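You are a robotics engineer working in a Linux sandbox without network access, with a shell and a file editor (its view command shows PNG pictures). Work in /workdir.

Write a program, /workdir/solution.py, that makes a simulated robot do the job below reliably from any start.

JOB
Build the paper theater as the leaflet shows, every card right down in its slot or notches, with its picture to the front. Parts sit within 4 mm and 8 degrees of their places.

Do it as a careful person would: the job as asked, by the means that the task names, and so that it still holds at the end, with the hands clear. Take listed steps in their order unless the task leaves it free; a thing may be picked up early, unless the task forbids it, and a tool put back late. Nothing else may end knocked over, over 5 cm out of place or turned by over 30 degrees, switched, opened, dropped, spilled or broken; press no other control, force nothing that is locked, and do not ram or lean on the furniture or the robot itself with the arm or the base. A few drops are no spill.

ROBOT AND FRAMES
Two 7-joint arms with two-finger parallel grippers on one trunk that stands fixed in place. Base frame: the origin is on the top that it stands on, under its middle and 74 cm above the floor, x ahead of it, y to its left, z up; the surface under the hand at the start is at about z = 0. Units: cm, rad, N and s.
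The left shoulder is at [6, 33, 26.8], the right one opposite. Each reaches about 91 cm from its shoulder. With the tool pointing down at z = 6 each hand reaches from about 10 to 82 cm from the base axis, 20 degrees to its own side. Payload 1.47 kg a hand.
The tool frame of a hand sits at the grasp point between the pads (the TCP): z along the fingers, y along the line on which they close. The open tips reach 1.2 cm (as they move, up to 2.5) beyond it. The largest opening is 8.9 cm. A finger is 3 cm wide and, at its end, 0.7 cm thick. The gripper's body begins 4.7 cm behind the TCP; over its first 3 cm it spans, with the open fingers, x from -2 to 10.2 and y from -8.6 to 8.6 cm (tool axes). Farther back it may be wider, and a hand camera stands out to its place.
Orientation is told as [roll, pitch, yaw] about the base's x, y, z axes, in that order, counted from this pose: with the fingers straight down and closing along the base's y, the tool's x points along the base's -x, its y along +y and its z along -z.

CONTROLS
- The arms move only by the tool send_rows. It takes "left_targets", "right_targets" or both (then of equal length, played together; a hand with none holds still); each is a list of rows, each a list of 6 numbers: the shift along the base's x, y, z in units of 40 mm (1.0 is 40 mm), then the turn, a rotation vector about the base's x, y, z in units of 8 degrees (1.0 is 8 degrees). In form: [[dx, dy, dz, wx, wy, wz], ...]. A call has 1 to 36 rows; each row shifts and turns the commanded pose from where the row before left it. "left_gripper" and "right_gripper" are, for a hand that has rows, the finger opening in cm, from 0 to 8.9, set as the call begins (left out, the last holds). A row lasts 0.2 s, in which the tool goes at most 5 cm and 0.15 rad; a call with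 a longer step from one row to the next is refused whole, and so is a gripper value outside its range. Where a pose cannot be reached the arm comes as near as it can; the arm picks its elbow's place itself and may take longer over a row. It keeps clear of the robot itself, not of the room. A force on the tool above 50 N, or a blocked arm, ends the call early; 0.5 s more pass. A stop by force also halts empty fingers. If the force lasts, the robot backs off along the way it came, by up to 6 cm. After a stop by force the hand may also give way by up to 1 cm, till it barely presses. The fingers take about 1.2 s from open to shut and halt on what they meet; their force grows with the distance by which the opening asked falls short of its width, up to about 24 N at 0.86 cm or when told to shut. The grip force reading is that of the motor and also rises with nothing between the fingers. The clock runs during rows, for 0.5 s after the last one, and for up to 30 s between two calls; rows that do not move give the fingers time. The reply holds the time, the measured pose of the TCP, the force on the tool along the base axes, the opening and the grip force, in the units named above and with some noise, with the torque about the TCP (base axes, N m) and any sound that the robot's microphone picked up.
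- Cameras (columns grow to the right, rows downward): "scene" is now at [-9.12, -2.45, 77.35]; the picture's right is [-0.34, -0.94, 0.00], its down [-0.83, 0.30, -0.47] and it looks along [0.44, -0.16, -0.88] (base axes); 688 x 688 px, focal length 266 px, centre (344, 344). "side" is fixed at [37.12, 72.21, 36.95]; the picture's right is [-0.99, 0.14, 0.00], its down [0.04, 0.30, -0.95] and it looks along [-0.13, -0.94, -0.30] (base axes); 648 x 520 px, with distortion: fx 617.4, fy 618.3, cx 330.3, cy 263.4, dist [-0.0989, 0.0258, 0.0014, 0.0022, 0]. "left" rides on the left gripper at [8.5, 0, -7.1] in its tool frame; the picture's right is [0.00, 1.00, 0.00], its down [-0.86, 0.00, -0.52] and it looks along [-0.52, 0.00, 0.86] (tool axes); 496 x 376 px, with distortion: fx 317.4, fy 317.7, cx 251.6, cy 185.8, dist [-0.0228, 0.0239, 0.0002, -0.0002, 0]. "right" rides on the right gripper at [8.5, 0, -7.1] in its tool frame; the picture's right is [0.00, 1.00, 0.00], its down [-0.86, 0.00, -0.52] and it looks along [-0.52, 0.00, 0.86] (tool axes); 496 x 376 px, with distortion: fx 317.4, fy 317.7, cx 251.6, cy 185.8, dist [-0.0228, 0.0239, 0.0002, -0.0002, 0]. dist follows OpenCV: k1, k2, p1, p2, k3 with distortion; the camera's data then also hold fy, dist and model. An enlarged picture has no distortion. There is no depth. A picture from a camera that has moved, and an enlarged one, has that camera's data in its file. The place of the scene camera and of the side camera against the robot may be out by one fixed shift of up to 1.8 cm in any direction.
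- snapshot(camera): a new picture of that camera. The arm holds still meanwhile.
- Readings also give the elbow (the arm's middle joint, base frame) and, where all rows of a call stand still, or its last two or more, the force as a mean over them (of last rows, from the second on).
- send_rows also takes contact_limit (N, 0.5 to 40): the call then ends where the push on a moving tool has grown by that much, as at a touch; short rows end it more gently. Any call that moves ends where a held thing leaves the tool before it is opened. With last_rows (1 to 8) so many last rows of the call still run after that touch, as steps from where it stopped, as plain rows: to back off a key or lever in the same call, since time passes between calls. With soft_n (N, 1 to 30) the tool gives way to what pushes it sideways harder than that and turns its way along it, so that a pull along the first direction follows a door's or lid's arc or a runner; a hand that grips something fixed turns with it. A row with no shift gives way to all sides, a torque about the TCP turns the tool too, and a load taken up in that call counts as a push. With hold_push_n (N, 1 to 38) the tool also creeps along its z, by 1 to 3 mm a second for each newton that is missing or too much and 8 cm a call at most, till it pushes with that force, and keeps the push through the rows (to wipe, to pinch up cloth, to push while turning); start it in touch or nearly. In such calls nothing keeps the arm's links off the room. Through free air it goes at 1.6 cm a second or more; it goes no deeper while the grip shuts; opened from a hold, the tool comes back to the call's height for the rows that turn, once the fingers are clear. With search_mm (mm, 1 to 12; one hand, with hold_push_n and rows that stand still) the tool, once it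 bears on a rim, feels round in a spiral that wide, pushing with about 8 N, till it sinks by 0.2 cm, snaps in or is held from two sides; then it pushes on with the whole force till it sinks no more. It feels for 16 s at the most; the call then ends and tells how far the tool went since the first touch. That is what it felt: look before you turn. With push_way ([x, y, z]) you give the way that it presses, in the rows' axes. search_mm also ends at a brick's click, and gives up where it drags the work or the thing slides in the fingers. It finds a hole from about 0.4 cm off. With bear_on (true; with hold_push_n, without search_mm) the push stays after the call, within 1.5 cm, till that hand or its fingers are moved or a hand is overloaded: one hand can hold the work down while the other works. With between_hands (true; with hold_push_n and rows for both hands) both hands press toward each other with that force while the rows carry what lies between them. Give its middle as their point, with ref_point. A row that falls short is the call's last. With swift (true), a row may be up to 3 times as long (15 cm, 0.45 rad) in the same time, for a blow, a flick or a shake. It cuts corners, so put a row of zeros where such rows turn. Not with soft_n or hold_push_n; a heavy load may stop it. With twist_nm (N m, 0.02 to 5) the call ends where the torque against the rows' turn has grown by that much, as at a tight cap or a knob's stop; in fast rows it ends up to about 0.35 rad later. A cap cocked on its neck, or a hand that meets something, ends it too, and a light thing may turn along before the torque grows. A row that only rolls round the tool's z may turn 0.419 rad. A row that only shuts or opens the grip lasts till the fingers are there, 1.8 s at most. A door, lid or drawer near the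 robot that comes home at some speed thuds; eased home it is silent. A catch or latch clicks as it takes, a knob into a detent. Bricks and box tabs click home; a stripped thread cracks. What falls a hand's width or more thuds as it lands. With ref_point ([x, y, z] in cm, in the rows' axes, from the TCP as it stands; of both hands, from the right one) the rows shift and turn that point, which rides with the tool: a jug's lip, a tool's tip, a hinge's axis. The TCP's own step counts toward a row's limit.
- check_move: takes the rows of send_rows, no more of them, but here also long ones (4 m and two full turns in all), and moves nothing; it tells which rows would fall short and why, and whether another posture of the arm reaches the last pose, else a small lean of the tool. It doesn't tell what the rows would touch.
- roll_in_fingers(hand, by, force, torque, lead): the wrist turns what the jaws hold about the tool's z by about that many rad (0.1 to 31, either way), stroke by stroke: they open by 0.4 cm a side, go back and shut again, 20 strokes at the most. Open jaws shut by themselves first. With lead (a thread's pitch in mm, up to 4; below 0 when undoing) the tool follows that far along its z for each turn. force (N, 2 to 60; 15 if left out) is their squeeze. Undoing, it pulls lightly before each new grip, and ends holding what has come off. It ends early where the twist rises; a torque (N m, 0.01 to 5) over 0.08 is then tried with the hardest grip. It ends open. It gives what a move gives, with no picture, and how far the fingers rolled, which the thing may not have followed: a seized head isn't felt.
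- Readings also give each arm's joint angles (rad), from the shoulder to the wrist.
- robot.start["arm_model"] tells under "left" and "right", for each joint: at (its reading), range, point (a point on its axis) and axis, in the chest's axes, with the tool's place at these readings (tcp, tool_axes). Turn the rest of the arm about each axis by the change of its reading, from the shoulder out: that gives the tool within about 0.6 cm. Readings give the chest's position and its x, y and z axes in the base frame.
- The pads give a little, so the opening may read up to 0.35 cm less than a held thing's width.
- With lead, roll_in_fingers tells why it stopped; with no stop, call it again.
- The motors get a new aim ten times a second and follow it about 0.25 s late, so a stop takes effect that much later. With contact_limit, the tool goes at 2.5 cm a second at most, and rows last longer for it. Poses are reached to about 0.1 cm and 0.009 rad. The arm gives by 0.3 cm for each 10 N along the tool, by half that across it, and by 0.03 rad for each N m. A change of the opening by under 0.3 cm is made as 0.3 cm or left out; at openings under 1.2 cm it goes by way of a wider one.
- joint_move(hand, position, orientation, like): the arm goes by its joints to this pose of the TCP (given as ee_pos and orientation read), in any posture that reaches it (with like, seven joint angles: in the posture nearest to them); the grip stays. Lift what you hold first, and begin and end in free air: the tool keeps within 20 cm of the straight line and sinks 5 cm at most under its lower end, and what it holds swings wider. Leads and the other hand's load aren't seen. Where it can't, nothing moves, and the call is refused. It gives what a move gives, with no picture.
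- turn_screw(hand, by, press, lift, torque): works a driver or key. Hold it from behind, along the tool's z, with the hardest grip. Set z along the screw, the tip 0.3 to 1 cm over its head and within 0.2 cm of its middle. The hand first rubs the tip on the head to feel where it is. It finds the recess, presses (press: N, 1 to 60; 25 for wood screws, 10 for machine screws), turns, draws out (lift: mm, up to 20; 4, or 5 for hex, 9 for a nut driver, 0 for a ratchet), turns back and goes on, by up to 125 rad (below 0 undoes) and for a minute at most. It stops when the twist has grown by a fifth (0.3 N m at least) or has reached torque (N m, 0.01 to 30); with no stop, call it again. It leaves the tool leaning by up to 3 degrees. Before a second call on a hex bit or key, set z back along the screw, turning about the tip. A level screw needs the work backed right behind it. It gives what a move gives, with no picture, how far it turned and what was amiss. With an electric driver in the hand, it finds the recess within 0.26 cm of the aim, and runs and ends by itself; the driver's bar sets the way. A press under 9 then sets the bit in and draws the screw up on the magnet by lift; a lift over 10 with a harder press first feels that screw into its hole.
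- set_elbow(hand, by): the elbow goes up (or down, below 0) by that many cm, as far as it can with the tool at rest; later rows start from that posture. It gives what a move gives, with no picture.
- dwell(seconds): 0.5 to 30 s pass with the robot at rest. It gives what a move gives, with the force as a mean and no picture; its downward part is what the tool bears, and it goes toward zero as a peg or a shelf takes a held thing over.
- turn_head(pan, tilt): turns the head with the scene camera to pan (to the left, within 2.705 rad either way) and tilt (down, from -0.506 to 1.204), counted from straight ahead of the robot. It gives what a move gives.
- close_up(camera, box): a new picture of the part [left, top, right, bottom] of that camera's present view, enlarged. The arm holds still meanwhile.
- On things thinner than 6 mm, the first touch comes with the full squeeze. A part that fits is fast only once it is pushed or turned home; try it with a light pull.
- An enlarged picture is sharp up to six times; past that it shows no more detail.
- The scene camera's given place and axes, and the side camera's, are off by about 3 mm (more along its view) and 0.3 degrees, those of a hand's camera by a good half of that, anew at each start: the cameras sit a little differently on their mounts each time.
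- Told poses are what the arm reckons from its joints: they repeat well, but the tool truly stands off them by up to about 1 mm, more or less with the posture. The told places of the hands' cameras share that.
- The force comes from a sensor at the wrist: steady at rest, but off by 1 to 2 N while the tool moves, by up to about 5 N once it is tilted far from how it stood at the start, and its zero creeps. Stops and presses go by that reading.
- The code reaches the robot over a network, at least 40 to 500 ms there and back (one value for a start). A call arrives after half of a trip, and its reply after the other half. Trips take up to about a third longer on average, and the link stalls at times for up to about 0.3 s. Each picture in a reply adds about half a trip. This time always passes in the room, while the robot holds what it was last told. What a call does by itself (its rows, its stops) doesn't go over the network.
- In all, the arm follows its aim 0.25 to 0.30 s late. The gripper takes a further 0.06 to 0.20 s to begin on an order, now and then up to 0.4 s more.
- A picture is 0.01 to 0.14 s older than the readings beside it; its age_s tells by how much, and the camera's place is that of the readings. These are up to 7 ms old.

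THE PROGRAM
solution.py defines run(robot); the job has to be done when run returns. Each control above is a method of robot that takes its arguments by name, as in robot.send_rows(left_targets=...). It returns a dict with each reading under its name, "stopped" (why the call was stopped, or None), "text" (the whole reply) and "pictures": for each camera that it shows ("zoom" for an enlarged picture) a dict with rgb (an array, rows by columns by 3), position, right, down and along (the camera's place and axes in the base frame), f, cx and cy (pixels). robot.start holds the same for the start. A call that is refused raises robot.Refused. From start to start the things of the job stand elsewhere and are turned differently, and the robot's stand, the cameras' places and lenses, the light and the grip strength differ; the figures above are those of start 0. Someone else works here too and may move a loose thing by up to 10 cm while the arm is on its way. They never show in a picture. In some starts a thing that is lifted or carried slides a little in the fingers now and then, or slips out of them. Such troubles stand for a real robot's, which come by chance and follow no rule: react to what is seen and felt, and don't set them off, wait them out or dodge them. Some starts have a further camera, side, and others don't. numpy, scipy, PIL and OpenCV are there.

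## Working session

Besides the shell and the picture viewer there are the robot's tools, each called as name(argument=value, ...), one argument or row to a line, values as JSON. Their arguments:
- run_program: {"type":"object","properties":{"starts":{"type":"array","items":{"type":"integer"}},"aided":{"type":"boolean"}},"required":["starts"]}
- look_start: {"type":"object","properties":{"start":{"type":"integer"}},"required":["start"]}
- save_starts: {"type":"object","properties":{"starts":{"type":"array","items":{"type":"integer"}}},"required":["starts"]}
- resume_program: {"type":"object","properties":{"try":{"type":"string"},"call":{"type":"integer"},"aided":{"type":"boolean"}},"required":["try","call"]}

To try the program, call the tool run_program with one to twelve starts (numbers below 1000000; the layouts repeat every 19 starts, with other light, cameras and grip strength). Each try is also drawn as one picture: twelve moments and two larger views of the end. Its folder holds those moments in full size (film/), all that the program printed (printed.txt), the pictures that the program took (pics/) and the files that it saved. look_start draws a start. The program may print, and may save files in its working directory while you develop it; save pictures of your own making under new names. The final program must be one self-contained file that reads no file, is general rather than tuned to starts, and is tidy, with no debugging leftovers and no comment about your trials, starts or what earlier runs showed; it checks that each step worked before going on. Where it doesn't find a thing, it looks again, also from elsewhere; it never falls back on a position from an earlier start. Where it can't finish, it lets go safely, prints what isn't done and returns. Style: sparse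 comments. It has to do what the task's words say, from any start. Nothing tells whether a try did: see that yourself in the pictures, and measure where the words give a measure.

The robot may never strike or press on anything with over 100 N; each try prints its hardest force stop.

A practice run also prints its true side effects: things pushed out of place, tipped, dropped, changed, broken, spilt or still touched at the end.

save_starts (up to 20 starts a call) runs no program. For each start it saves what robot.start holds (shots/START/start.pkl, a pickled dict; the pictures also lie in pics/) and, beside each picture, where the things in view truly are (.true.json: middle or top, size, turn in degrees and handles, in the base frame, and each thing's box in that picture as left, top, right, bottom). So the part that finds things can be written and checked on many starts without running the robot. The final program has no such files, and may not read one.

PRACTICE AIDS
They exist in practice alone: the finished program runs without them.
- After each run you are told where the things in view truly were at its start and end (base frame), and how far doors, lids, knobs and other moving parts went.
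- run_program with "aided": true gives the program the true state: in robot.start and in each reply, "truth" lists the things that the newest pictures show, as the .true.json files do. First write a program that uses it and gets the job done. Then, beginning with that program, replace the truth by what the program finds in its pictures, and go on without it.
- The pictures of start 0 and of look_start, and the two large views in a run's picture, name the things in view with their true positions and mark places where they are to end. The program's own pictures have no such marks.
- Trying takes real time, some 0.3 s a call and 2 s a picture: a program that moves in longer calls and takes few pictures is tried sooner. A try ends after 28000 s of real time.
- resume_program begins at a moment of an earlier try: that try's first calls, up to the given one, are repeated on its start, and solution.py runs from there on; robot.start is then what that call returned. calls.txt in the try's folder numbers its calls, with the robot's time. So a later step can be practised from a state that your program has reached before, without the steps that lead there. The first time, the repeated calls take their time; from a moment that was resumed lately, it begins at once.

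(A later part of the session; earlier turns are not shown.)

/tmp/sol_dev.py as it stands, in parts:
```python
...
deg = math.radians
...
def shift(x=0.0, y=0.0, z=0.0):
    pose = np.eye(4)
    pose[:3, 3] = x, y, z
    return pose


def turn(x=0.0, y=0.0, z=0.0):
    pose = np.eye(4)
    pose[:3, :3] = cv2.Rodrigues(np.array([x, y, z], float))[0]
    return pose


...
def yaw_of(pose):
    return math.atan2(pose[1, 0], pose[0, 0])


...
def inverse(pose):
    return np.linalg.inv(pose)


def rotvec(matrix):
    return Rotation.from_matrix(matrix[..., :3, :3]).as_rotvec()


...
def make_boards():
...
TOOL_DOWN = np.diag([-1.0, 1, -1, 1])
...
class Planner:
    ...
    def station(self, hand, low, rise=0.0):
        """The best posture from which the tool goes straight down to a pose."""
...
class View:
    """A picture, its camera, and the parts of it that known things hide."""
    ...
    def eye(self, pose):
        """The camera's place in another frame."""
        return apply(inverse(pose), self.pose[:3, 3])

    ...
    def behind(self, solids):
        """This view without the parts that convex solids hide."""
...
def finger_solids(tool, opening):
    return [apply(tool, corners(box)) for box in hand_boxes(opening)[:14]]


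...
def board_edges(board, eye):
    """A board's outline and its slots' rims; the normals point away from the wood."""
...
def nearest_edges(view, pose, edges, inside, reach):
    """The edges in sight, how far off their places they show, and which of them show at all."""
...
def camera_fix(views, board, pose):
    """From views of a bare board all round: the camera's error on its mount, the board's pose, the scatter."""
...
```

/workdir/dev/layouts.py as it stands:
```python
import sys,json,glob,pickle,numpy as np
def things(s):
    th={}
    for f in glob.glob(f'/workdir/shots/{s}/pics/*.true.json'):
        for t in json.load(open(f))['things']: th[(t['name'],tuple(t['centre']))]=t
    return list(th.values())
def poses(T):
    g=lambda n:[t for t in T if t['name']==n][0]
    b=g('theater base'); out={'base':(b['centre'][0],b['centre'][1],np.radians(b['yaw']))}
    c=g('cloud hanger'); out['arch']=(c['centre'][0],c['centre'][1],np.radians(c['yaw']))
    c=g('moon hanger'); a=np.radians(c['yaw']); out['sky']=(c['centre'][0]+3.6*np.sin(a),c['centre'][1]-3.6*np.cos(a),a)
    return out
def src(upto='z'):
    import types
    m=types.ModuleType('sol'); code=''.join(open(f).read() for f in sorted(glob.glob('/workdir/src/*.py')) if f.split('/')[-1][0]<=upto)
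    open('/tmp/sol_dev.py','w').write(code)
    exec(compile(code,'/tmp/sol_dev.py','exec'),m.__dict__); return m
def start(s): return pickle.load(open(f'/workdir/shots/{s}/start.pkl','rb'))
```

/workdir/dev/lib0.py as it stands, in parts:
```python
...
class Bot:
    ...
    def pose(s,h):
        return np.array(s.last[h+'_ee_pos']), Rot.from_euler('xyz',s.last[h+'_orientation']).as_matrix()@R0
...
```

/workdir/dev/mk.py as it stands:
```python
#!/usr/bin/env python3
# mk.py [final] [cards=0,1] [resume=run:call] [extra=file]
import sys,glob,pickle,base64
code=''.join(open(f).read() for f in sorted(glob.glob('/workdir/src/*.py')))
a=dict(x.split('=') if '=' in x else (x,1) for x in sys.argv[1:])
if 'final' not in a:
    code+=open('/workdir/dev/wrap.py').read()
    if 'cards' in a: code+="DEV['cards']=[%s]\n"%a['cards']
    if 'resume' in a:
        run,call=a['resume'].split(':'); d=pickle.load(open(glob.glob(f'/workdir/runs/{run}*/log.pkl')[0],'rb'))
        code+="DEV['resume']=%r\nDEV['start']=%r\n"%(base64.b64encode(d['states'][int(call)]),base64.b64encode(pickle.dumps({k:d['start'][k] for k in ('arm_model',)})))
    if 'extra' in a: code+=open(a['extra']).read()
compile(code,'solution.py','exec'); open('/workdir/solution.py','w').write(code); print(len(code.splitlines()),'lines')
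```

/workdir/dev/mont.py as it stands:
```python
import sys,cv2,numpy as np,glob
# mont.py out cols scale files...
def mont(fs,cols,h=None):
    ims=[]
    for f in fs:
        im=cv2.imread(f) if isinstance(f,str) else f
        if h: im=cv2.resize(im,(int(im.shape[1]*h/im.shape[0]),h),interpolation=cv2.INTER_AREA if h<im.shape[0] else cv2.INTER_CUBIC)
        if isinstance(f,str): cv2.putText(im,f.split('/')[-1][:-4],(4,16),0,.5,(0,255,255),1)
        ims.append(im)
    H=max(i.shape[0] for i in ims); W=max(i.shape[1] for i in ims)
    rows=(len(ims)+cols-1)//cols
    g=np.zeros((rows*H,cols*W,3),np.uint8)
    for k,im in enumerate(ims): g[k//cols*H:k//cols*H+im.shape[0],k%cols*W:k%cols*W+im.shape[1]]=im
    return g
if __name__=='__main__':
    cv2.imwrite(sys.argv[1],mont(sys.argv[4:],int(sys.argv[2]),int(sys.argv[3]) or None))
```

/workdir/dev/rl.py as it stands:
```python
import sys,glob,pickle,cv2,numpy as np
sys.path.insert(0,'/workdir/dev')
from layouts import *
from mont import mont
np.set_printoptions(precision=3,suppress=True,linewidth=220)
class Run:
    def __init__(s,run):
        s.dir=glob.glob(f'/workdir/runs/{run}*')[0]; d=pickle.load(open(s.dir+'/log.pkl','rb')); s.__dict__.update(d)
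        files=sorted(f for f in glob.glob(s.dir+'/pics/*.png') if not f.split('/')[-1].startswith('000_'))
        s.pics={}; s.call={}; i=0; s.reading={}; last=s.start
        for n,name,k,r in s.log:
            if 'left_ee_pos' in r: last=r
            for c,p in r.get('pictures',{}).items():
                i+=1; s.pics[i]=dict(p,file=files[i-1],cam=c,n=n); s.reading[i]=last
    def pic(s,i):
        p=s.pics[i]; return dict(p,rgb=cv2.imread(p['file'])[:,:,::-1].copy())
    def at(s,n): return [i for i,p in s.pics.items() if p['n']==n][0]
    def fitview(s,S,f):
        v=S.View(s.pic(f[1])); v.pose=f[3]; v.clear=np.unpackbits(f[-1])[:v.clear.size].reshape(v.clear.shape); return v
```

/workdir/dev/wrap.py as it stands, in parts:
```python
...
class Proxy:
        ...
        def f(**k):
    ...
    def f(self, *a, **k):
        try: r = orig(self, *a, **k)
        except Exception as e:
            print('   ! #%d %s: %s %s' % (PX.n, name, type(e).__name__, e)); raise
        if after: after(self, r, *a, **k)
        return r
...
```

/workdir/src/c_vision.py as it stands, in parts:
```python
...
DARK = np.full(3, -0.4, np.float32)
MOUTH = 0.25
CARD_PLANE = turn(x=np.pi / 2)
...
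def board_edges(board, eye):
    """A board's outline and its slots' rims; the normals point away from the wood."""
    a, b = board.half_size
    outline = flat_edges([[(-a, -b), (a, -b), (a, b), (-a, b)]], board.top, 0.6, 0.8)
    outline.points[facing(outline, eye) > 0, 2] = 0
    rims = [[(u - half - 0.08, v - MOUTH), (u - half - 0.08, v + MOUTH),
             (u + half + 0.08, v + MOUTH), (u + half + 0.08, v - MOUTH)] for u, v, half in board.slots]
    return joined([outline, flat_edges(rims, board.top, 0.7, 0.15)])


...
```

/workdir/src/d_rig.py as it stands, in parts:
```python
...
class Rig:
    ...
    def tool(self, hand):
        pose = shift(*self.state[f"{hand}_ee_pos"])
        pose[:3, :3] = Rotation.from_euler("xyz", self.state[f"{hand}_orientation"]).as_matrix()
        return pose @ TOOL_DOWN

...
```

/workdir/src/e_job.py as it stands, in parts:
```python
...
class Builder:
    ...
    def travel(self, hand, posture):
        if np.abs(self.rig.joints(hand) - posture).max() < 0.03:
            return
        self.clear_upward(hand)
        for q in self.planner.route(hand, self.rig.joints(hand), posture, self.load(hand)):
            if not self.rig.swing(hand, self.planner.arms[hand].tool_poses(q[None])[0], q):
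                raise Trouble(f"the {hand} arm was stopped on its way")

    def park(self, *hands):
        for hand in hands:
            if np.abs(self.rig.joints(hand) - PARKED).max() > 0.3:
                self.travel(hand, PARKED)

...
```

View /tmp/m1.png

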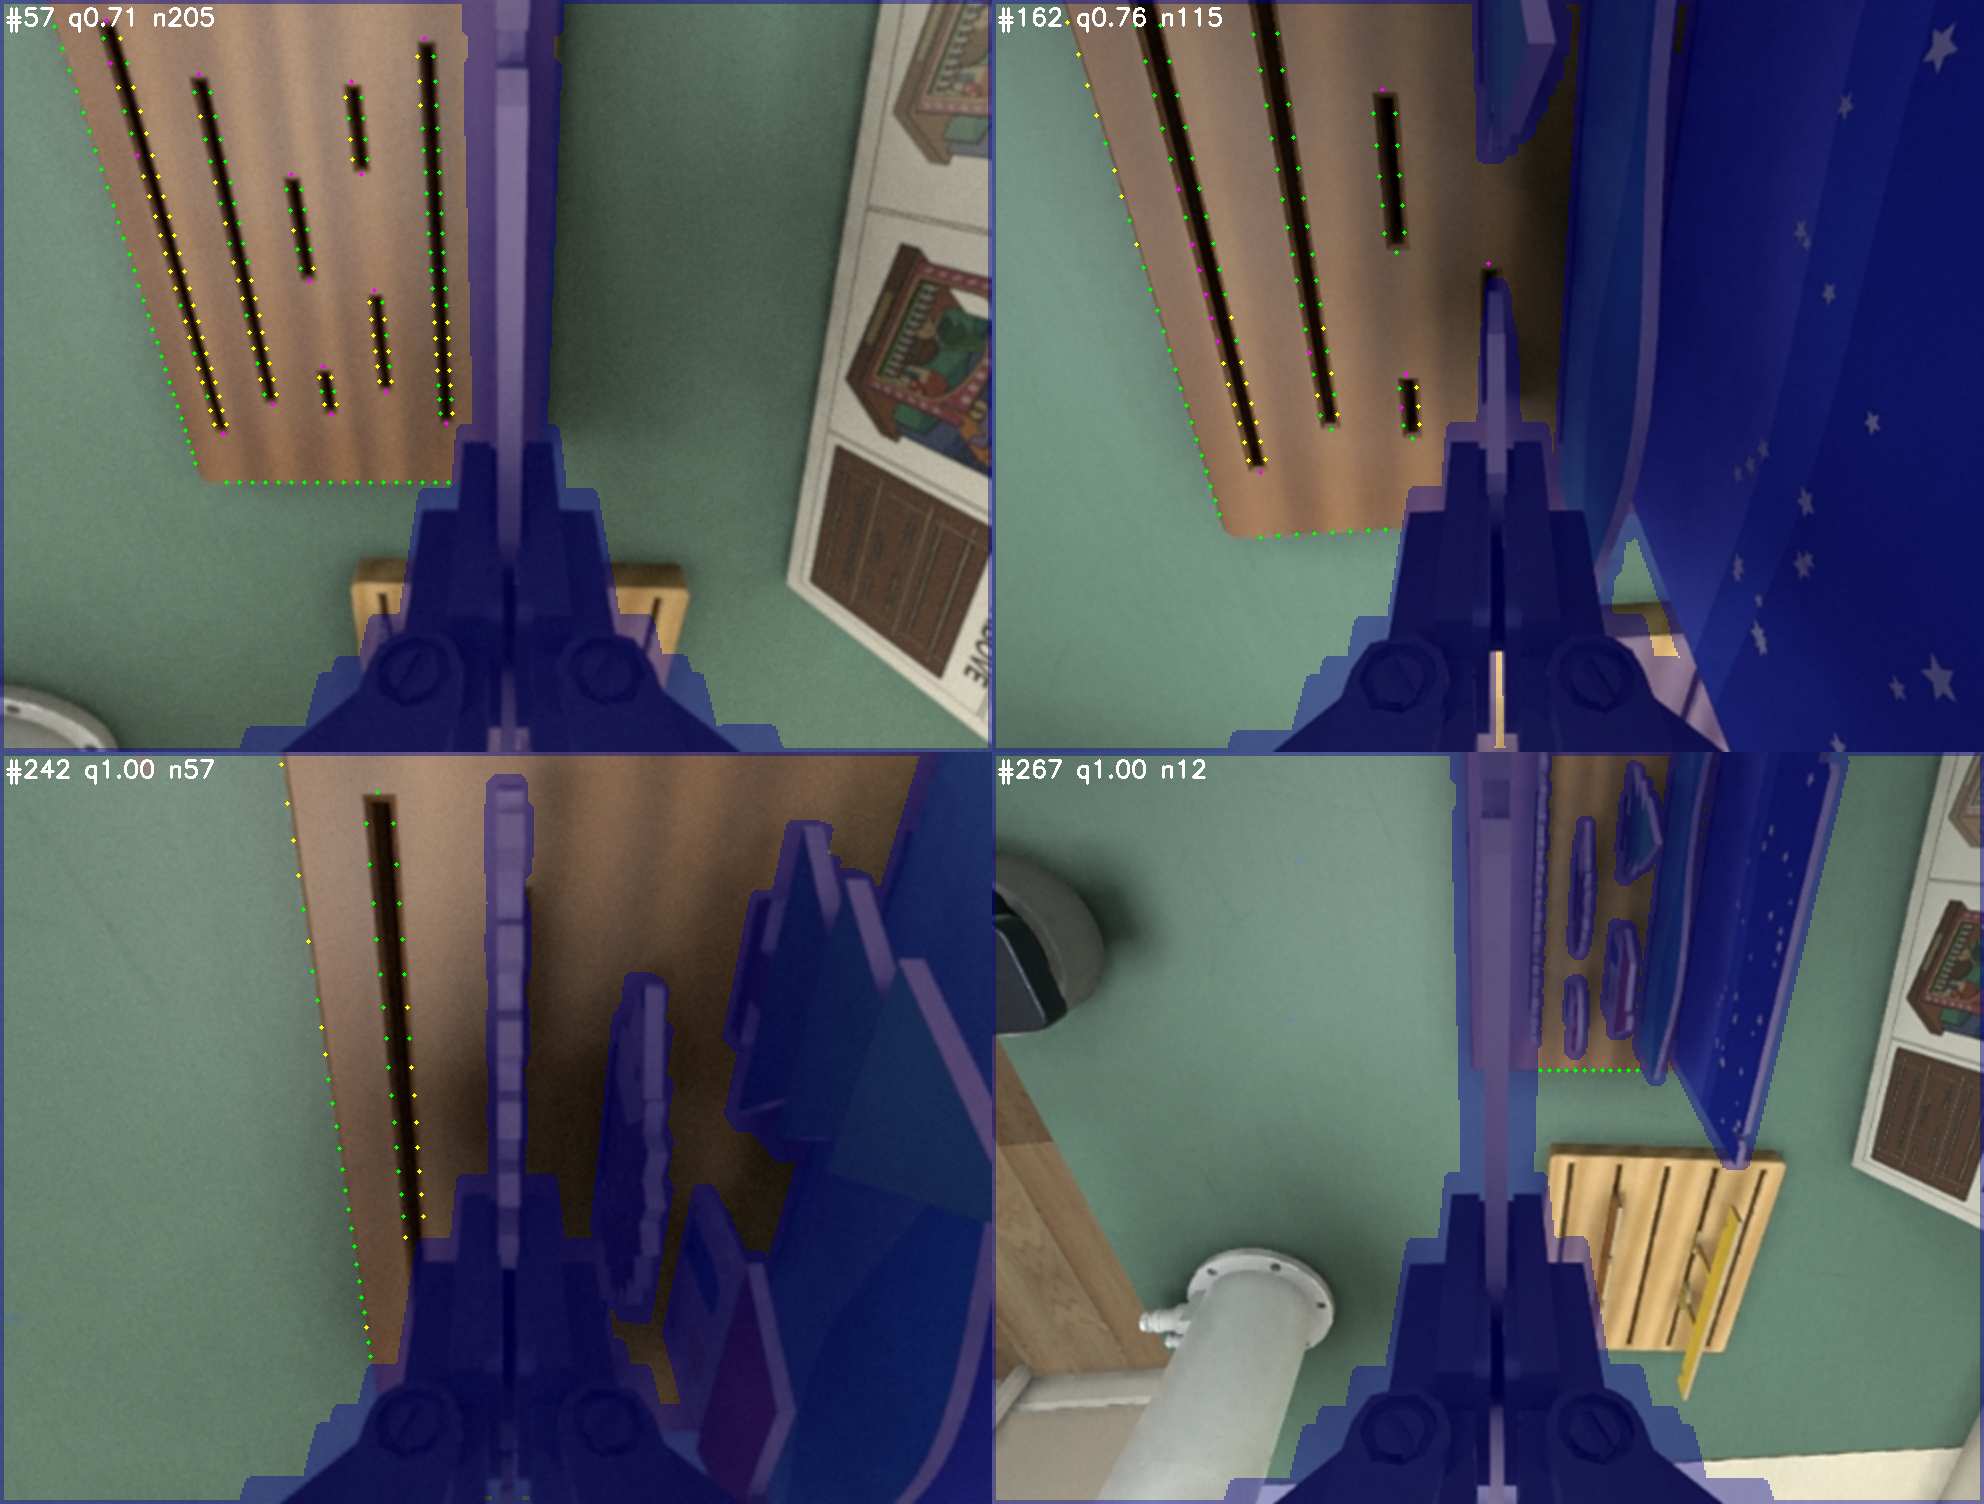

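```bash
cd /workdir && cat > dev/t_cmd.py <<'EOF'
import sys; sys.path.insert(0,'/workdir/dev')
from rl import *
R=Run(sys.argv[1]); S=src('b'); Rot=S.Rotation
def T(r,h): 
    p=S.shift(*r[h+'_ee_pos']); p[:3,:3]=Rot.from_euler('xyz',r[h+'_orientation']).as_matrix(); return p
aim={}; rows=[]
for n,name,k,r in R.log:
    if name=='joint_move':
        h=k['hand']; a=S.shift(*k['position']); a[:3,:3]=Rot.from_euler('xyz',k['orientation']).as_matrix(); aim[h]=a
    elif name=='send_rows':
        h='left' if 'left_targets' in k else 'right'
        if aim.get(h) is None: continue
        if r['stopped']: aim[h]=None; continue
        for row in np.array(k[h+'_targets']):
            a=aim[h].copy(); a[:3,3]+=row[:3]*4; a[:3,:3]=S.turn(*row[3:]*np.radians(8))[:3,:3]@a[:3,:3]; aim[h]=a
    else: continue
    m=T(r,h); e=np.r_[m[:3,3]-aim[h][:3,3],1000*S.rotvec(m@S.inverse(aim[h]))]
    rows.append((n,name,h,aim[h],m,e))
for n,name,h,a,m,e in rows[:int(sys.argv[2])]:
    print(n,name[:5],h[0],'aim',np.round(a[:3,3],2),np.round(Rot.from_matrix(a[:3,:3]).as_euler('xyz'),4),'err',np.round(e[:3],2),np.round(e[3:]),'ori',np.round(Rot.from_matrix(m[:3,:3]).as_euler('xyz'),3))
for nm in ('joint_move','send_rows'):
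    E=np.array([r[5] for r in rows if r[1]==nm]); print(nm,len(E),'mean',E.mean(0),'sd',E.std(0))
EOF
python3 dev/t_cmd.py 006 52 | tail -36
cat > dev/t_rim.py <<'EOF'
import sys; sys.path.insert(0,'/workdir/dev')
from rl import *
S=src('c'); B=S.make_boards(); b=B['base']
rows=[]
for run in sys.argv[1:]:
  R=Run(run); ids=[i for i,p in R.pics.items() if p['cam'] in('left','right')][:8]
  for h,ii in (('left',ids[:4]),('right',ids[4:])):
    views=[]
    for i in ii:
        r=R.reading[i]; tool=S.shift(*r[h+'_ee_pos']); tool[:3,:3]=S.Rotation.from_euler('xyz',r[h+'_orientation']).as_matrix(); tool=tool@S.TOOL_DOWN
        views.append(S.View(R.pic(i)).behind(S.finger_solids(tool,8.8)))
    g=max([f for f in R.fits if f[0]=='board' and f[1]==ii[-1]],key=lambda f:f[7][1])[7][0]
    fix,fit=S.camera_fix(views,b,g); print(run,h,fix[:3,3],1000*S.rotvec(fix),fit.pose[:2,3],np.degrees(S.yaw_of(fit.pose)),fit.quality)
    for v in views:
        v.pose=v.pose@fix; eye=v.eye(fit.pose)
        seen,off,shows=S.nearest_edges(v,fit.pose,S.board_edges(b,eye),S.WOOD,0.25)
        sl=((eye-seen.points)*seen.normals).sum(1)/(eye[2]-seen.points[:,2])
        out=(np.abs(seen.points[:,0])>10.4)|(np.abs(seen.points[:,1])>7.5); un=np.abs(seen.normals[:,0])>.7
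        kind=np.where(out,np.where(seen.points[:,2]>1,0,1)+4*un,2+un)
        rows.append(np.c_[kind,sl,off][shows])
rows=np.vstack(rows)
for k,nm in enumerate(['outline top v','outline bottom v','rim long','rim end','outline top u','outline bottom u']):
    m=rows[rows[:,0]==k]; s=nm.ljust(17)
    for lo in np.arange(-1.0,.8,.2):
        o=m[(m[:,1]>=lo)&(m[:,1]<lo+.2),2]
        if len(o)>5: s+=' %.1f:%.3f±%.2f'%(lo+.1,np.median(o),o.std())
    print(s)
EOF
python3 dev/t_rim.py 006
```

```text
29 send_ r aim [36.01 -1.4  22.  ] [-0.   -0.   -1.56] err [ 0.01  0.01 -0.02] [ 0. -4.  1.] ori [ 0.004  0.    -1.559]
31 joint r aim [36.01 -1.4  22.  ] [ 0.  -0.  -3.1] err [ 0.    0.03 -0.05] [ 0. -0. -3.] ori [ 0.     0.    -3.103]
32 send_ r aim [36.01 -1.4  22.  ] [ 0.  -0.  -3.1] err [ 0.    0.04 -0.05] [-2. -0. -2.] ori [ 0.002  0.    -3.102]
34 joint r aim [36.01 -1.39 22.  ] [ 0.    -0.     1.653] err [ 0.04 -0.01 -0.03] [ 2.  0. -2.] ori [ 0.    -0.002  1.651]
35 send_ r aim [36.01 -1.39 22.  ] [ 0.    -0.     1.653] err [ 0.04 -0.01 -0.03] [2. 0. 0.] ori [ 0.    -0.002  1.653]
37 joint r aim [38.  0. 42.] [-0.662  0.    -1.571] err [-0.01 -0.   -0.06] [ 3. -3. -0.] ori [-0.66   0.003 -1.571]
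38 send_ r aim [38.  0. 42.] [-0.662  0.    -1.571] err [-0.01 -0.01 -0.02] [ 2. -3. -0.] ori [-0.66   0.002 -1.571]
40 joint r aim [ 47.21 -31.85  33.25] [ 0.     0.    -1.704] err [-0.02 -0.09 -0.01] [ 1.  2. -1.] ori [-0.002  0.001 -1.705]
41 send_ r aim [ 47.21 -31.85  33.25] [ 0.     0.    -1.704] err [-0.01 -0.04 -0.01] [ 0.  2. -1.] ori [-0.002 -0.    -1.705]
43 send_ r aim [ 46.8  -31.29  17.96] [ 0.002 -0.    -1.708] err [0.1  0.04 0.06] [1. 4. 3.] ori [-0.002 -0.    -1.705]
45 send_ r aim [ 46.58 -31.36  17.29] [ 0.004  0.    -1.709] err [0.12 0.1  0.05] [ 1.  4. -5.] ori [ 0.     0.    -1.714]
46 send_ r aim [ 46.56 -31.41  14.2 ] [ 0.004  0.    -1.702] err [0.13 0.06 0.05] [ 1.  4. -4.] ori [ 0.     0.    -1.705]
47 send_ r aim [ 46.56 -31.41  14.2 ] [ 0.004  0.    -1.702] err [0.14 0.06 0.05] [ 1.  4. -4.] ori [ 0.     0.    -1.705]
48 send_ r aim [ 46.56 -31.41  16.2 ] [ 0.004  0.    -1.702] err [0.12 0.05 0.15] [ 1.  4. -4.] ori [ 0.     0.    -1.705]
49 send_ r aim [ 46.56 -31.41  33.2 ] [ 0.004  0.    -1.702] err [0.07 0.05 0.11] [ 1.  6. -4.] ori [-0.002 -0.    -1.705]
50 joint r aim [38.  0. 42.] [-0.662  0.    -1.571] err [-0.02  0.01  0.01] [-4.  2. -0.] ori [-0.665 -0.004 -1.571]
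51 send_ r aim [38.  0. 42.] [-0.662  0.    -1.571] err [-0.01 -0.    0.  ] [-4.  0. -2.] ori [-0.663 -0.004 -1.573]
53 joint r aim [41.97 -2.13 33.18] [ 0.     0.004 -1.678] err [ 0.   -0.    0.02] [ 4.  3. -3.] ori [-0.003  0.007 -1.681]
54 send_ r aim [41.97 -2.13 33.18] [ 0.     0.004 -1.678] err [0.01 0.02 0.  ] [ 4.  5. -3.] ori [-0.005  0.007 -1.681]
56 send_ r aim [41.93 -2.14 17.07] [ 0.005  0.001 -1.675] err [ 0.05  0.01 -0.06] [2. 3. 0.] ori [ 0.002  0.002 -1.675]
58 send_ r aim [41.87 -2.12 16.54] [ 0.003  0.002 -1.675] err [ 0.06  0.02 -0.06] [-2.  1. -2.] ori [ 0.002  0.    -1.677]
59 send_ r aim [41.86 -2.13 16.19] [ 0.001  0.006 -1.674] err [ 0.08  0.05 -0.09] [-4. -1. -3.] ori [ 0.002  0.002 -1.677]
71 joint r aim [38.  0. 42.] [-0.662  0.    -1.571] err [0.01 0.03 0.  ] [1. 0. 2.] ori [-0.663  0.001 -1.569]
72 send_ r aim [38.  0. 42.] [-0.662  0.    -1.571] err [ 0.02  0.03 -0.01] [ 2. -2.  2.] ori [-0.661  0.002 -1.569]
74 joint r aim [41.92 -2.1  33.17] [ 0.     0.004 -1.675] err [ 0.03 -0.08 -0.  ] [ 2.  2. -4.] ori [-0.002  0.005 -1.679]
75 send_ r aim [41.92 -2.1  33.17] [ 0.     0.004 -1.675] err [ 0.01 -0.03  0.02] [ 2.  4. -2.] ori [-0.004  0.005 -1.677]
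77 send_ r aim [41.93 -2.03 17.06] [ 0.004  0.002 -1.674] err [-0.02 -0.06 -0.05] [ 3. -1. -3.] ori [ 0.005  0.005 -1.677]
79 send_ r aim [41.91 -2.07 16.52] [-0.001  0.001 -1.672] err [-0.02 -0.06 -0.07] [ 4. -6. -5.] ori [ 0.005  0.005 -1.677]
80 send_ r aim [41.92 -2.07 16.2 ] [-0.006 -0.001 -1.669] err [-0.07 -0.07 -0.06] [ 5. -4.  1.] ori [-0.003  0.005 -1.668]
91 joint r aim [ 15.2  -60.74  43.32] [0.    0.002 1.892] err [-0.06  0.02  0.03] [-4.  2. -3.] ori [0.003 0.005 1.889]
92 joint l aim [41.94 34.45 25.58] [-0.     0.628  1.853] err [-0.01 -0.02 -0.01] [ 4. -1.  1.] ori [-0.003  0.625  1.852]
93 send_ l aim [41.94 34.45 25.58] [-0.     0.628  1.853] err [-0.02  0.   -0.01] [ 3. -2.  1.] ori [-0.004  0.626  1.852]
95 send_ l aim [41.8  34.47 11.9 ] [0.004 0.631 1.851] err [ 0.11 -0.03 -0.04] [-3.  3. -2.] ori [0.009 0.633 1.852]
97 send_ l aim [41.67 34.59 11.33] [-0.005  0.626  1.851] err [ 0.12 -0.03 -0.02] [-1.  7. -6.] ori [0.004 0.625 1.85 ]
joint_move 56 mean [-0.002 -0.004 -0.007  0.059  0.242  0.142] sd [0.031 0.037 0.029 2.419 2.168 2.49 ]
send_rows 136 mean [ 0.018  0.011 -0.021 -0.437  0.173  0.171] sd [0.072 0.072 0.083 2.548 3.278 3.138]
006 left [-0.16  -0.046 -0.022] [2.326 2.258 1.543] [36.01  -1.391] -96.05548459942297 0.9617575264442636
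006 right [-0.077  0.071 -0.192] [1.717 1.222 0.808] [36.008 -1.409] -96.16246989380234 0.9574468085106383
outline top v     -0.7:-0.015±0.02 -0.5:-0.014±0.02 -0.3:-0.009±0.03
outline bottom v  0.1:-0.034±0.03
rim long          -0.5:0.062±0.02 -0.3:0.061±0.02 -0.1:0.051±0.02 0.1:0.054±0.03 0.3:0.037±0.03 0.5:0.055±0.03
rim end           -0.1:0.147±0.02 0.1:0.155±0.02 0.3:0.144±0.04 0.5:0.166±0.03 0.7:0.148±0.04
outline top u     -0.7:0.019±0.02 -0.5:-0.000±0.02 -0.3:0.016±0.02
outline bottom u 
```

```bash
cd /workdir && sed -i 's/^MOUTH = 0.25/MOUTH = 0.195/; s/half - 0.08/half + 0.07/g; s/half + 0.08/half - 0.07/g' src/c_vision.py && grep -n "rims = " -A1 src/c_vision.py && cat > dev/x_probe.py <<'EOF'
def _build(b):
    r=b.rig; h='right'; b.park('left')
    st=b.planner.station(h, shift(36,-3,25)@turn(z=-1.7)@TOOL_DOWN); b.travel(h,st.posture)
    aim=shift(36,-3,25)@turn(z=-1.7)@TOOL_DOWN
    def step(d,n=1,limit=None):
        nonlocal aim
        d=np.array(d,float); r.rows(h,[np.r_[d[:3]/4,d[3:]/deg(8)]/n]*n,limit=limit)
        a=turn(*d[3:])@aim; a[:3,3]=aim[:3,3]+d[:3]; aim=a; m=r.tool(h)
        print(d[:3],d[3:]*1000,n,'| pos',m[:3,3],r.state[h+'_orientation'],'err',np.round(m[:3,3]-aim[:3,3],2),np.round(1000*rotvec(m@inverse(aim))))
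    step([0]*6)
    for i in range(14): step([.025,0,0,0,0,0])
    for i in range(8): step([-.025,0,0,0,0,0])
    for i in range(10): step([0,0,0,0,0,.002])
    for i in range(10): step([0,0,0,0,.002,0])
    step([0,0,0,0,-.02,-.02])
    for i in range(3):
        step([.21,-.13,-6,0,0,0],30,5); step([-.21,.13,6,0,0,0],3)
    for i in range(12): step([0,0,-.3,0,0,0],2,5)
Builder.build=_build
EOF
python3 dev/mk.py extra=dev/x_probe.py
```

```text
103:    rims = [[(u - half + 0.07, v - MOUTH), (u - half + 0.07, v + MOUTH),
104-             (u + half - 0.07, v + MOUTH), (u + half - 0.07, v - MOUTH)] for u, v, half in board.slots]
1332 lines
```

run_program(
  starts=[11],
)

```text
start 11: the program ran to its end; ended at 89 s after 64 calls; force stops 0; side effects: none; picture: runs/007_start11/film.png
truly, at the start (base frame, cm): theater base middle [36.0, -1.4, 1.1], turned -96.0 degrees; night sky card middle [47.0, -31.3, 7.5], turned -98.0 degrees; hill card middle [44.5, 25.1, 4.3], turned -74.0 degrees; pine tree card middle [38.9, -35.4, 5.2], turned -98.0 degrees; cottage card middle [38.7, 19.3, 4.4], turned -74.0 degrees; hedgehog card middle [40.2, -26.0, 3.2], turned -98.0 degrees; toadstool card middle [36.2, 27.9, 3.6], turned -74.0 degrees; fence card middle [32.4, -29.3, 2.4], turned -98.0 degrees; stage arch middle [48.2, 26.2, 7.5], turned -74.0 degrees; notched rail middle [34.1, 22.1, 2.2], turned -74.0 degrees; notched rail middle [36.0, -29.8, 2.2], turned -98.0 degrees; moon hanger middle [43.1, -30.8, 4.0], turned -98.0 degrees; cloud hanger middle [41.1, 24.1, 3.3], turned -74.0 degrees; leaflet middle [64.6, -1.6, 13.3], turned -89.0 degrees; card holder middle [39.6, -30.3, 0.9], turned -98.0 degrees; card holder middle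 [41.1, 24.1, 0.9], turned -74.0 degrees
truly, at the end (base frame, cm): theater base middle [36.0, -1.4, 1.1], turned -96.0 degrees; night sky card middle [47.0, -31.3, 7.5], turned -98.0 degrees; hill card middle [44.5, 25.1, 4.3], turned -74.0 degrees; pine tree card middle [38.9, -35.4, 5.2], turned -98.0 degrees; cottage card middle [38.7, 19.3, 4.4], turned -74.0 degrees; hedgehog card middle [40.2, -26.0, 3.2], turned -98.0 degrees; toadstool card middle [36.2, 27.9, 3.6], turned -74.0 degrees; fence card middle [32.4, -29.3, 2.4], turned -98.0 degrees; stage arch middle [48.2, 26.2, 7.5], turned -74.0 degrees; notched rail middle [34.1, 22.1, 2.2], turned -74.0 degrees; notched rail middle [36.0, -29.8, 2.2], turned -98.0 degrees; moon hanger middle [43.1, -30.8, 4.0], turned -98.0 degrees; cloud hanger middle [41.1, 24.1, 3.3], turned -74.0 degrees; leaflet middle [64.6, -1.6, 13.3], turned -89.0 degrees; card holder middle [41.1, 24.1, 0.9], turned -74.0 degrees; card holder middle [39.6, -30.3, 0.9], turned -98.0 degrees
 -0.04] [-1. -5. -3.]
[0. 0. 0.] [0. 2. 0.] 1 | pos [36.14 -3.03 24.96] [-0.019, -0.004, -1.684] err [-0.01 -0.03 -0.04] [-2.  1. -4.]
[0. 0. 0.] [0. 2. 0.] 1 | pos [36.14 -3.02 24.95] [-0.019, -0.004, -1.682] err [-0.01 -0.02 -0.05] [-2. -1. -2.]
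[0. 0. 0.] [  0. -20. -20.] 1 | pos [36.12 -3.03 24.93] [-0.002, -0.002, -1.702] err [-0.03 -0.03 -0.07] [-2.  2. -2.]
[ 0.21 -0.13 -6.  ] [0. 0. 0.] 30 | pos [36.4  -3.02 19.  ] [-0.002, -0.002, -1.702] err [0.04 0.11 0.  ] [-2.  2. -2.]
[-0.21  0.13  6.  ] [0. 0. 0.] 3 | pos [36.2  -2.83 25.  ] [0.0, 0.0, -1.7] err [0.05 0.17 0.  ] [-0.  0. -0.]
[ 0.21 -0.13 -6.  ] [0. 0. 0.] 30 | pos [36.5  -2.89 18.97] [-0.002, -0.002, -1.702] err [ 0.14  0.24 -0.03] [-2.  2. -2.]
[-0.21  0.13  6.  ] [0. 0. 0.] 3 | pos [36.35 -2.81 25.04] [0.0, 0.0, -1.702] err [0.2  0.19 0.04] [-0.  0. -2.]
[ 0.21 -0.13 -6.  ] [0. 0. 0.] 30 | pos [36.61 -2.76 18.97] [-0.002, -0.002, -1.702] err [ 0.25  0.37 -0.03] [-2.  2. -2.]
[-0.21  0.13  6.  ] [0. 0. 0.] 3 | pos [36.39 -2.68 25.02] [0.0, 0.0, -1.7] err [0.24 0.32 0.02] [-0.  0. -0.]
[ 0.   0.  -0.3] [0. 0. 0.] 2 | pos [36.39 -2.67 24.63] [-0.002, -0.002, -1.702] err [ 0.24  0.33 -0.07] [-2.  2. -2.]
[ 0.   0.  -0.3] [0. 0. 0.] 2 | pos [36.39 -2.63 24.43] [-0.002, -0.002, -1.7] err [0.24 0.37 0.03] [-2.  2. -0.]
[ 0.   0.  -0.3] [0. 0. 0.] 2 | pos [36.39 -2.65 24.05] [-0.002, -0.002, -1.7] err [ 0.24  0.35 -0.05] [-2.  2. -0.]
[ 0.   0.  -0.3] [0. 0. 0.] 2 | pos [36.4  -2.63 23.74] [-0.002, -0.002, -1.7] err [ 0.25  0.37 -0.06] [-2.  2. -0.]
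[ 0.   0.  -0.3] [0. 0. 0.] 2 | pos [36.42 -2.65 23.54] [-0.002, -0.002, -1.7] err [0.27 0.35 0.04] [-2.  2. -0.]
[ 0.   0.  -0.3] [0. 0. 0.] 2 | pos [36.43 -2.63 23.16] [-0.002, -0.002, -1.7] err [ 0.28  0.37 -0.04] [-2.  2. -0.]
[ 0.   0.  -0.3] [0. 0. 0.] 2 | pos [36.44 -2.63 22.79] [-0.002, -0.002, -1.7] err [ 0.29  0.37 -0.11] [-2.  2. -0.]
[ 0.   0.  -0.3] [0. 0. 0.] 2 | pos [36.37 -2.61 22.57] [-0.002, -0.002, -1.7] err [ 0.22  0.39 -0.03] [-2.  2. -0.]
[ 0.   0.  -0.3] [0. 0. 0.] 2 | pos [36.41 -2.64 22.25] [-0.002, -0.002, -1.7] err [ 0.26  0.36 -0.05] [-2.  2. -0.]
[ 0.   0.  -0.3] [0. 0. 0.] 2 | pos [36.4  -2.62 21.98] [-0.002, -0.002, -1.7] err [ 0.25  0.38 -0.02] [-2.  2. -0.]
[ 0.   0.  -0.3] [0. 0. 0.] 2 | pos [36.41 -2.65 21.68] [-0.002, -0.002, -1.7] err [ 0.26  0.35 -0.02] [-2.  2. -0.]
[ 0.   0.  -0.3] [0. 0. 0.] 2 | pos [36.41 -2.62 21.39] [-0.002, -0.002, -1.702] err [ 0.26  0.38 -0.01] [-2.  2. -2.]
END t89 calls 64 pics 0 cpu 0
```

```bash
cd /workdir && cat runs/007*/printed.txt | sed 's/  */ /g; s/0\. /0 /g' | cut -c1-150
```

```text
[0 0 0.] [0 0 0.] 1 | pos [36.04 -3. 24.98] [-0.002, -0.002, -1.7] err [ 0.04 0 -0.02] [-2. 2. -0.]
[0.025 0 0 ] [0 0 0.] 1 | pos [36.04 -3. 24.98] [-0.002, -0.002, -1.7] err [ 0.02 0 -0.02] [-2. 2. -0.]
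[0.025 0 0 ] [0 0 0.] 1 | pos [36.04 -3. 24.98] [-0.002, -0.002, -1.7] err [-0.01 0 -0.02] [-2. 2. -0.]
[0.025 0 0 ] [0 0 0.] 1 | pos [36.04 -3. 24.98] [-0.002, -0.002, -1.7] err [-0.03 0 -0.02] [-2. 2. -0.]
[0.025 0 0 ] [0 0 0.] 1 | pos [36.04 -3. 24.98] [-0.002, -0.002, -1.7] err [-0.06 0 -0.02] [-2. 2. -0.]
[0.025 0 0 ] [0 0 0.] 1 | pos [36.04 -3. 24.98] [-0.002, -0.002, -1.7] err [-0.08 0 -0.02] [-2. 2. -0.]
[0.025 0 0 ] [0 0 0.] 1 | pos [36.15 -3.05 24.96] [-0.002, -0.002, -1.702] err [ 0 -0.05 -0.04] [-2. 2. -2.]
[0.025 0 0 ] [0 0 0.] 1 | pos [36.14 -3.05 24.96] [-0.002, -0.002, -1.7] err [-0.03 -0.05 -0.04] [-2. 2. -0.]
[0.025 0 0 ] [0 0 0.] 1 | pos [36.14 -3.05 24.96] [-0.002, -0.002, -1.7] err [-0.06 -0.05 -0.04] [-2. 2. -0.]
[0.025 0 0 ] [0 0 0.] 1 | pos [36.14 -3.05 24.96] [-0.002, -0.002, -1.7] err [-0.08 -0.05 -0.04] [-2. 2. -0.]
[0.025 0 0 ] [0 0 0.] 1 | pos [36.14 -3.05 24.96] [-0.002, -0.002, -1.7] err [-0.11 -0.05 -0.04] [-2. 2. -0.]
[0.025 0 0 ] [0 0 0.] 1 | pos [36.28 -3.05 24.98] [-0.002, -0.002, -1.702] err [ 0.01 -0.05 -0.02] [-2. 2. -2.]
[0.025 0 0 ] [0 0 0.] 1 | pos [36.26 -3.04 24.98] [-0.002, -0.002, -1.7] err [-0.04 -0.04 -0.02] [-2. 2. -0.]
[0.025 0 0 ] [0 0 0.] 1 | pos [36.26 -3.04 24.98] [-0.002, -0.002, -1.7] err [-0.06 -0.04 -0.02] [-2. 2. -0.]
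[0.025 0 0 ] [0 0 0.] 1 | pos [36.26 -3.04 24.98] [-0.002, -0.002, -1.7] err [-0.09 -0.04 -0.02] [-2. 2. -0.]
[-0.025 0 0 ] [0 0 0.] 1 | pos [36.26 -3.04 24.98] [-0.002, -0.002, -1.7] err [-0.06 -0.04 -0.02] [-2. 2. -0.]
[-0.025 0 0 ] [0 0 0.] 1 | pos [36.26 -3.04 24.98] [-0.002, -0.002, -1.7] err [-0.04 -0.04 -0.02] [-2. 2. -0.]
[-0.025 0 0 ] [0 0 0.] 1 | pos [36.26 -3.04 24.98] [-0.002, -0.002, -1.7] err [-0.01 -0.04 -0.02] [-2. 2. -0.]
[-0.025 0 0 ] [0 0 0.] 1 | pos [36.26 -3.04 24.98] [-0.002, -0.002, -1.7] err [ 0.01 -0.04 -0.02] [-2. 2. -0.]
[-0.025 0 0 ] [0 0 0.] 1 | pos [36.26 -3.04 24.98] [-0.002, -0.002, -1.7] err [ 0.04 -0.04 -0.02] [-2. 2. -0.]
[-0.025 0 0 ] [0 0 0.] 1 | pos [36.13 -3.04 24.96] [-0.002, -0.002, -1.7] err [-0.07 -0.04 -0.04] [-2. 2. -0.]
[-0.025 0 0 ] [0 0 0.] 1 | pos [36.14 -3.04 24.96] [-0.002, -0.002, -1.7] err [-0.03 -0.04 -0.04] [-2. 2. -0.]
[-0.025 0 0 ] [0 0 0.] 1 | pos [36.14 -3.04 24.96] [-0.002, -0.002, -1.7] err [-0.01 -0.04 -0.04] [-2. 2. -0.]
[0 0 0.] [0 0 2.] 1 | pos [36.14 -3.04 24.96] [-0.002, -0.002, -1.7] err [-0.01 -0.04 -0.04] [-2. 2. -2.]
[0 0 0.] [0 0 2.] 1 | pos [36.14 -3.04 24.96] [-0.002, -0.002, -1.7] err [-0.01 -0.04 -0.04] [-2. 2. -4.]
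[0 0 0.] [0 0 2.] 1 | pos [36.14 -3.04 24.96] [-0.001, -0.002, -1.691] err [-0.01 -0.04 -0.04] [-2. 1. 3.]
[0 0 0.] [0 0 2.] 1 | pos [36.14 -3.04 24.96] [-0.001, -0.002, -1.691] err [-0.01 -0.04 -0.04] [-2. 1. 1.]
[0 0 0.] [0 0 2.] 1 | pos [36.14 -3.04 24.96] [-0.001, -0.002, -1.691] err [-0.01 -0.04 -0.04] [-2. 1. -1.]
[0 0 0.] [0 0 2.] 1 | pos [36.14 -3.04 24.96] [-0.001, -0.002, -1.691] err [-0.01 -0.04 -0.04] [-2. 1. -3.]
[0 0 0.] [0 0 2.] 1 | pos [36.14 -3.04 24.96] [-0.001, -0.002, -1.691] err [-0.01 -0.04 -0.04] [-2. 1. -5.]
[0 0 0.] [0 0 2.] 1 | pos [36.14 -3.04 24.95] [-0.002, -0.002, -1.682] err [-0.01 -0.04 -0.05] [-2. 2. 2.]
[0 0 0.] [0 0 2.] 1 | pos [36.14 -3.04 24.95] [-0.002, -0.002, -1.682] err [-0.01 -0.04 -0.05] [-2. 2. -0.]
[0 0 0.] [0 0 2.] 1 | pos [36.15 -3.04 24.95] [-0.002, -0.002, -1.682] err [ 0 -0.04 -0.05] [-2. 2. -2.]
[0 0 0.] [0 2. 0.] 1 | pos [36.15 -3.04 24.95] [-0.002, -0.002, -1.682] err [ 0 -0.04 -0.05] [-2. 0 -2.]
[0 0 0.] [0 2. 0.] 1 | pos [36.15 -3.04 24.95] [-0.002, -0.002, -1.682] err [ 0 -0.04 -0.05] [-2. -2. -2.]
[0 0 0.] [0 2. 0.] 1 | pos [36.15 -3.04 24.95] [-0.002, -0.002, -1.682] err [ 0 -0.04 -0.05] [-2. -4. -2.]
[0 0 0.] [0 2. 0.] 1 | pos [36.15 -3.03 24.96] [-0.011, -0.002, -1.684] err [ 0 -0.03 -0.04] [-1. 3. -4.]
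[0 0 0.] [0 2. 0.] 1 | pos [36.13 -3.02 24.96] [-0.011, -0.002, -1.683] err [-0.02 -0.02 -0.04] [-1. 1. -3.]
[0 0 0.] [0 2. 0.] 1 | pos [36.13 -3.02 24.96] [-0.011, -0.002, -1.683] err [-0.02 -0.02 -0.04] [-1. -1. -3.]
[0 0 0.] [0 2. 0.] 1 | pos [36.13 -3.02 24.96] [-0.011, -0.002, -1.683] err [-0.02 -0.02 -0.04] [-1. -3. -3.]
[0 0 0.] [0 2. 0.] 1 | pos [36.13 -3.02 24.96] [-0.011, -0.002, -1.683] err [-0.02 -0.02 -0.04] [-1. -5. -3.]
[0 0 0.] [0 2. 0.] 1 | pos [36.14 -3.03 24.96] [-0.019, -0.004, -1.684] err [-0.01 -0.03 -0.04] [-2. 1. -4.]
[0 0 0.] [0 2. 0.] 1 | pos [36.14 -3.02 24.95] [-0.019, -0.004, -1.682] err [-0.01 -0.02 -0.05] [-2. -1. -2.]
[0 0 0.] [ 0 -20 -20.] 1 | pos [36.12 -3.03 24.93] [-0.002, -0.002, -1.702] err [-0.03 -0.03 -0.07] [-2. 2. -2.]
[ 0.21 -0.13 -6. ] [0 0 0.] 30 | pos [36.4 -3.02 19. ] [-0.002, -0.002, -1.702] err [0.04 0.11 0 ] [-2. 2. -2.]
[-0.21 0.13 6. ] [0 0 0.] 3 | pos [36.2 -2.83 25. ] [0.0, 0.0, -1.7] err [0.05 0.17 0 ] [-0 0 -0.]
[ 0.21 -0.13 -6. ] [0 0 0.] 30 | pos [36.5 -2.89 18.97] [-0.002, -0.002, -1.702] err [ 0.14 0.24 -0.03] [-2. 2. -2.]
[-0.21 0.13 6. ] [0 0 0.] 3 | pos [36.35 -2.81 25.04] [0.0, 0.0, -1.702] err [0.2 0.19 0.04] [-0 0 -2.]
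[ 0.21 -0.13 -6. ] [0 0 0.] 30 | pos [36.61 -2.76 18.97] [-0.002, -0.002, -1.702] err [ 0.25 0.37 -0.03] [-2. 2. -2.]
[-0.21 0.13 6. ] [0 0 0.] 3 | pos [36.39 -2.68 25.02] [0.0, 0.0, -1.7] err [0.24 0.32 0.02] [-0 0 -0.]
[ 0 0 -0.3] [0 0 0.] 2 | pos [36.39 -2.67 24.63] [-0.002, -0.002, -1.702] err [ 0.24 0.33 -0.07] [-2. 2. -2.]
[ 0 0 -0.3] [0 0 0.] 2 | pos [36.39 -2.63 24.43] [-0.002, -0.002, -1.7] err [0.24 0.37 0.03] [-2. 2. -0.]
[ 0 0 -0.3] [0 0 0.] 2 | pos [36.39 -2.65 24.05] [-0.002, -0.002, -1.7] err [ 0.24 0.35 -0.05] [-2. 2. -0.]
[ 0 0 -0.3] [0 0 0.] 2 | pos [36.4 -2.63 23.74] [-0.002, -0.002, -1.7] err [ 0.25 0.37 -0.06] [-2. 2. -0.]
[ 0 0 -0.3] [0 0 0.] 2 | pos [36.42 -2.65 23.54] [-0.002, -0.002, -1.7] err [0.27 0.35 0.04] [-2. 2. -0.]
[ 0 0 -0.3] [0 0 0.] 2 | pos [36.43 -2.63 23.16] [-0.002, -0.002, -1.7] err [ 0.28 0.37 -0.04] [-2. 2. -0.]
[ 0 0 -0.3] [0 0 0.] 2 | pos [36.44 -2.63 22.79] [-0.002, -0.002, -1.7] err [ 0.29 0.37 -0.11] [-2. 2. -0.]
[ 0 0 -0.3] [0 0 0.] 2 | pos [36.37 -2.61 22.57] [-0.002, -0.002, -1.7] err [ 0.22 0.39 -0.03] [-2. 2. -0.]
[ 0 0 -0.3] [0 0 0.] 2 | pos [36.41 -2.64 22.25] [-0.002, -0.002, -1.7] err [ 0.26 0.36 -0.05] [-2. 2. -0.]
[ 0 0 -0.3] [0 0 0.] 2 | pos [36.4 -2.62 21.98] [-0.002, -0.002, -1.7] err [ 0.25 0.38 -0.02] [-2. 2. -0.]
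[ 0 0 -0.3] [0 0 0.] 2 | pos [36.41 -2.65 21.68] [-0.002, -0.002, -1.7] err [ 0.26 0.35 -0.02] [-2. 2. -0.]
[ 0 0 -0.3] [0 0 0.] 2 | pos [36.41 -2.62 21.39] [-0.002, -0.002, -1.702] err [ 0.26 0.38 -0.01] [-2. 2. -2.]
END t89 calls 64 pics 0 cpu 0
```

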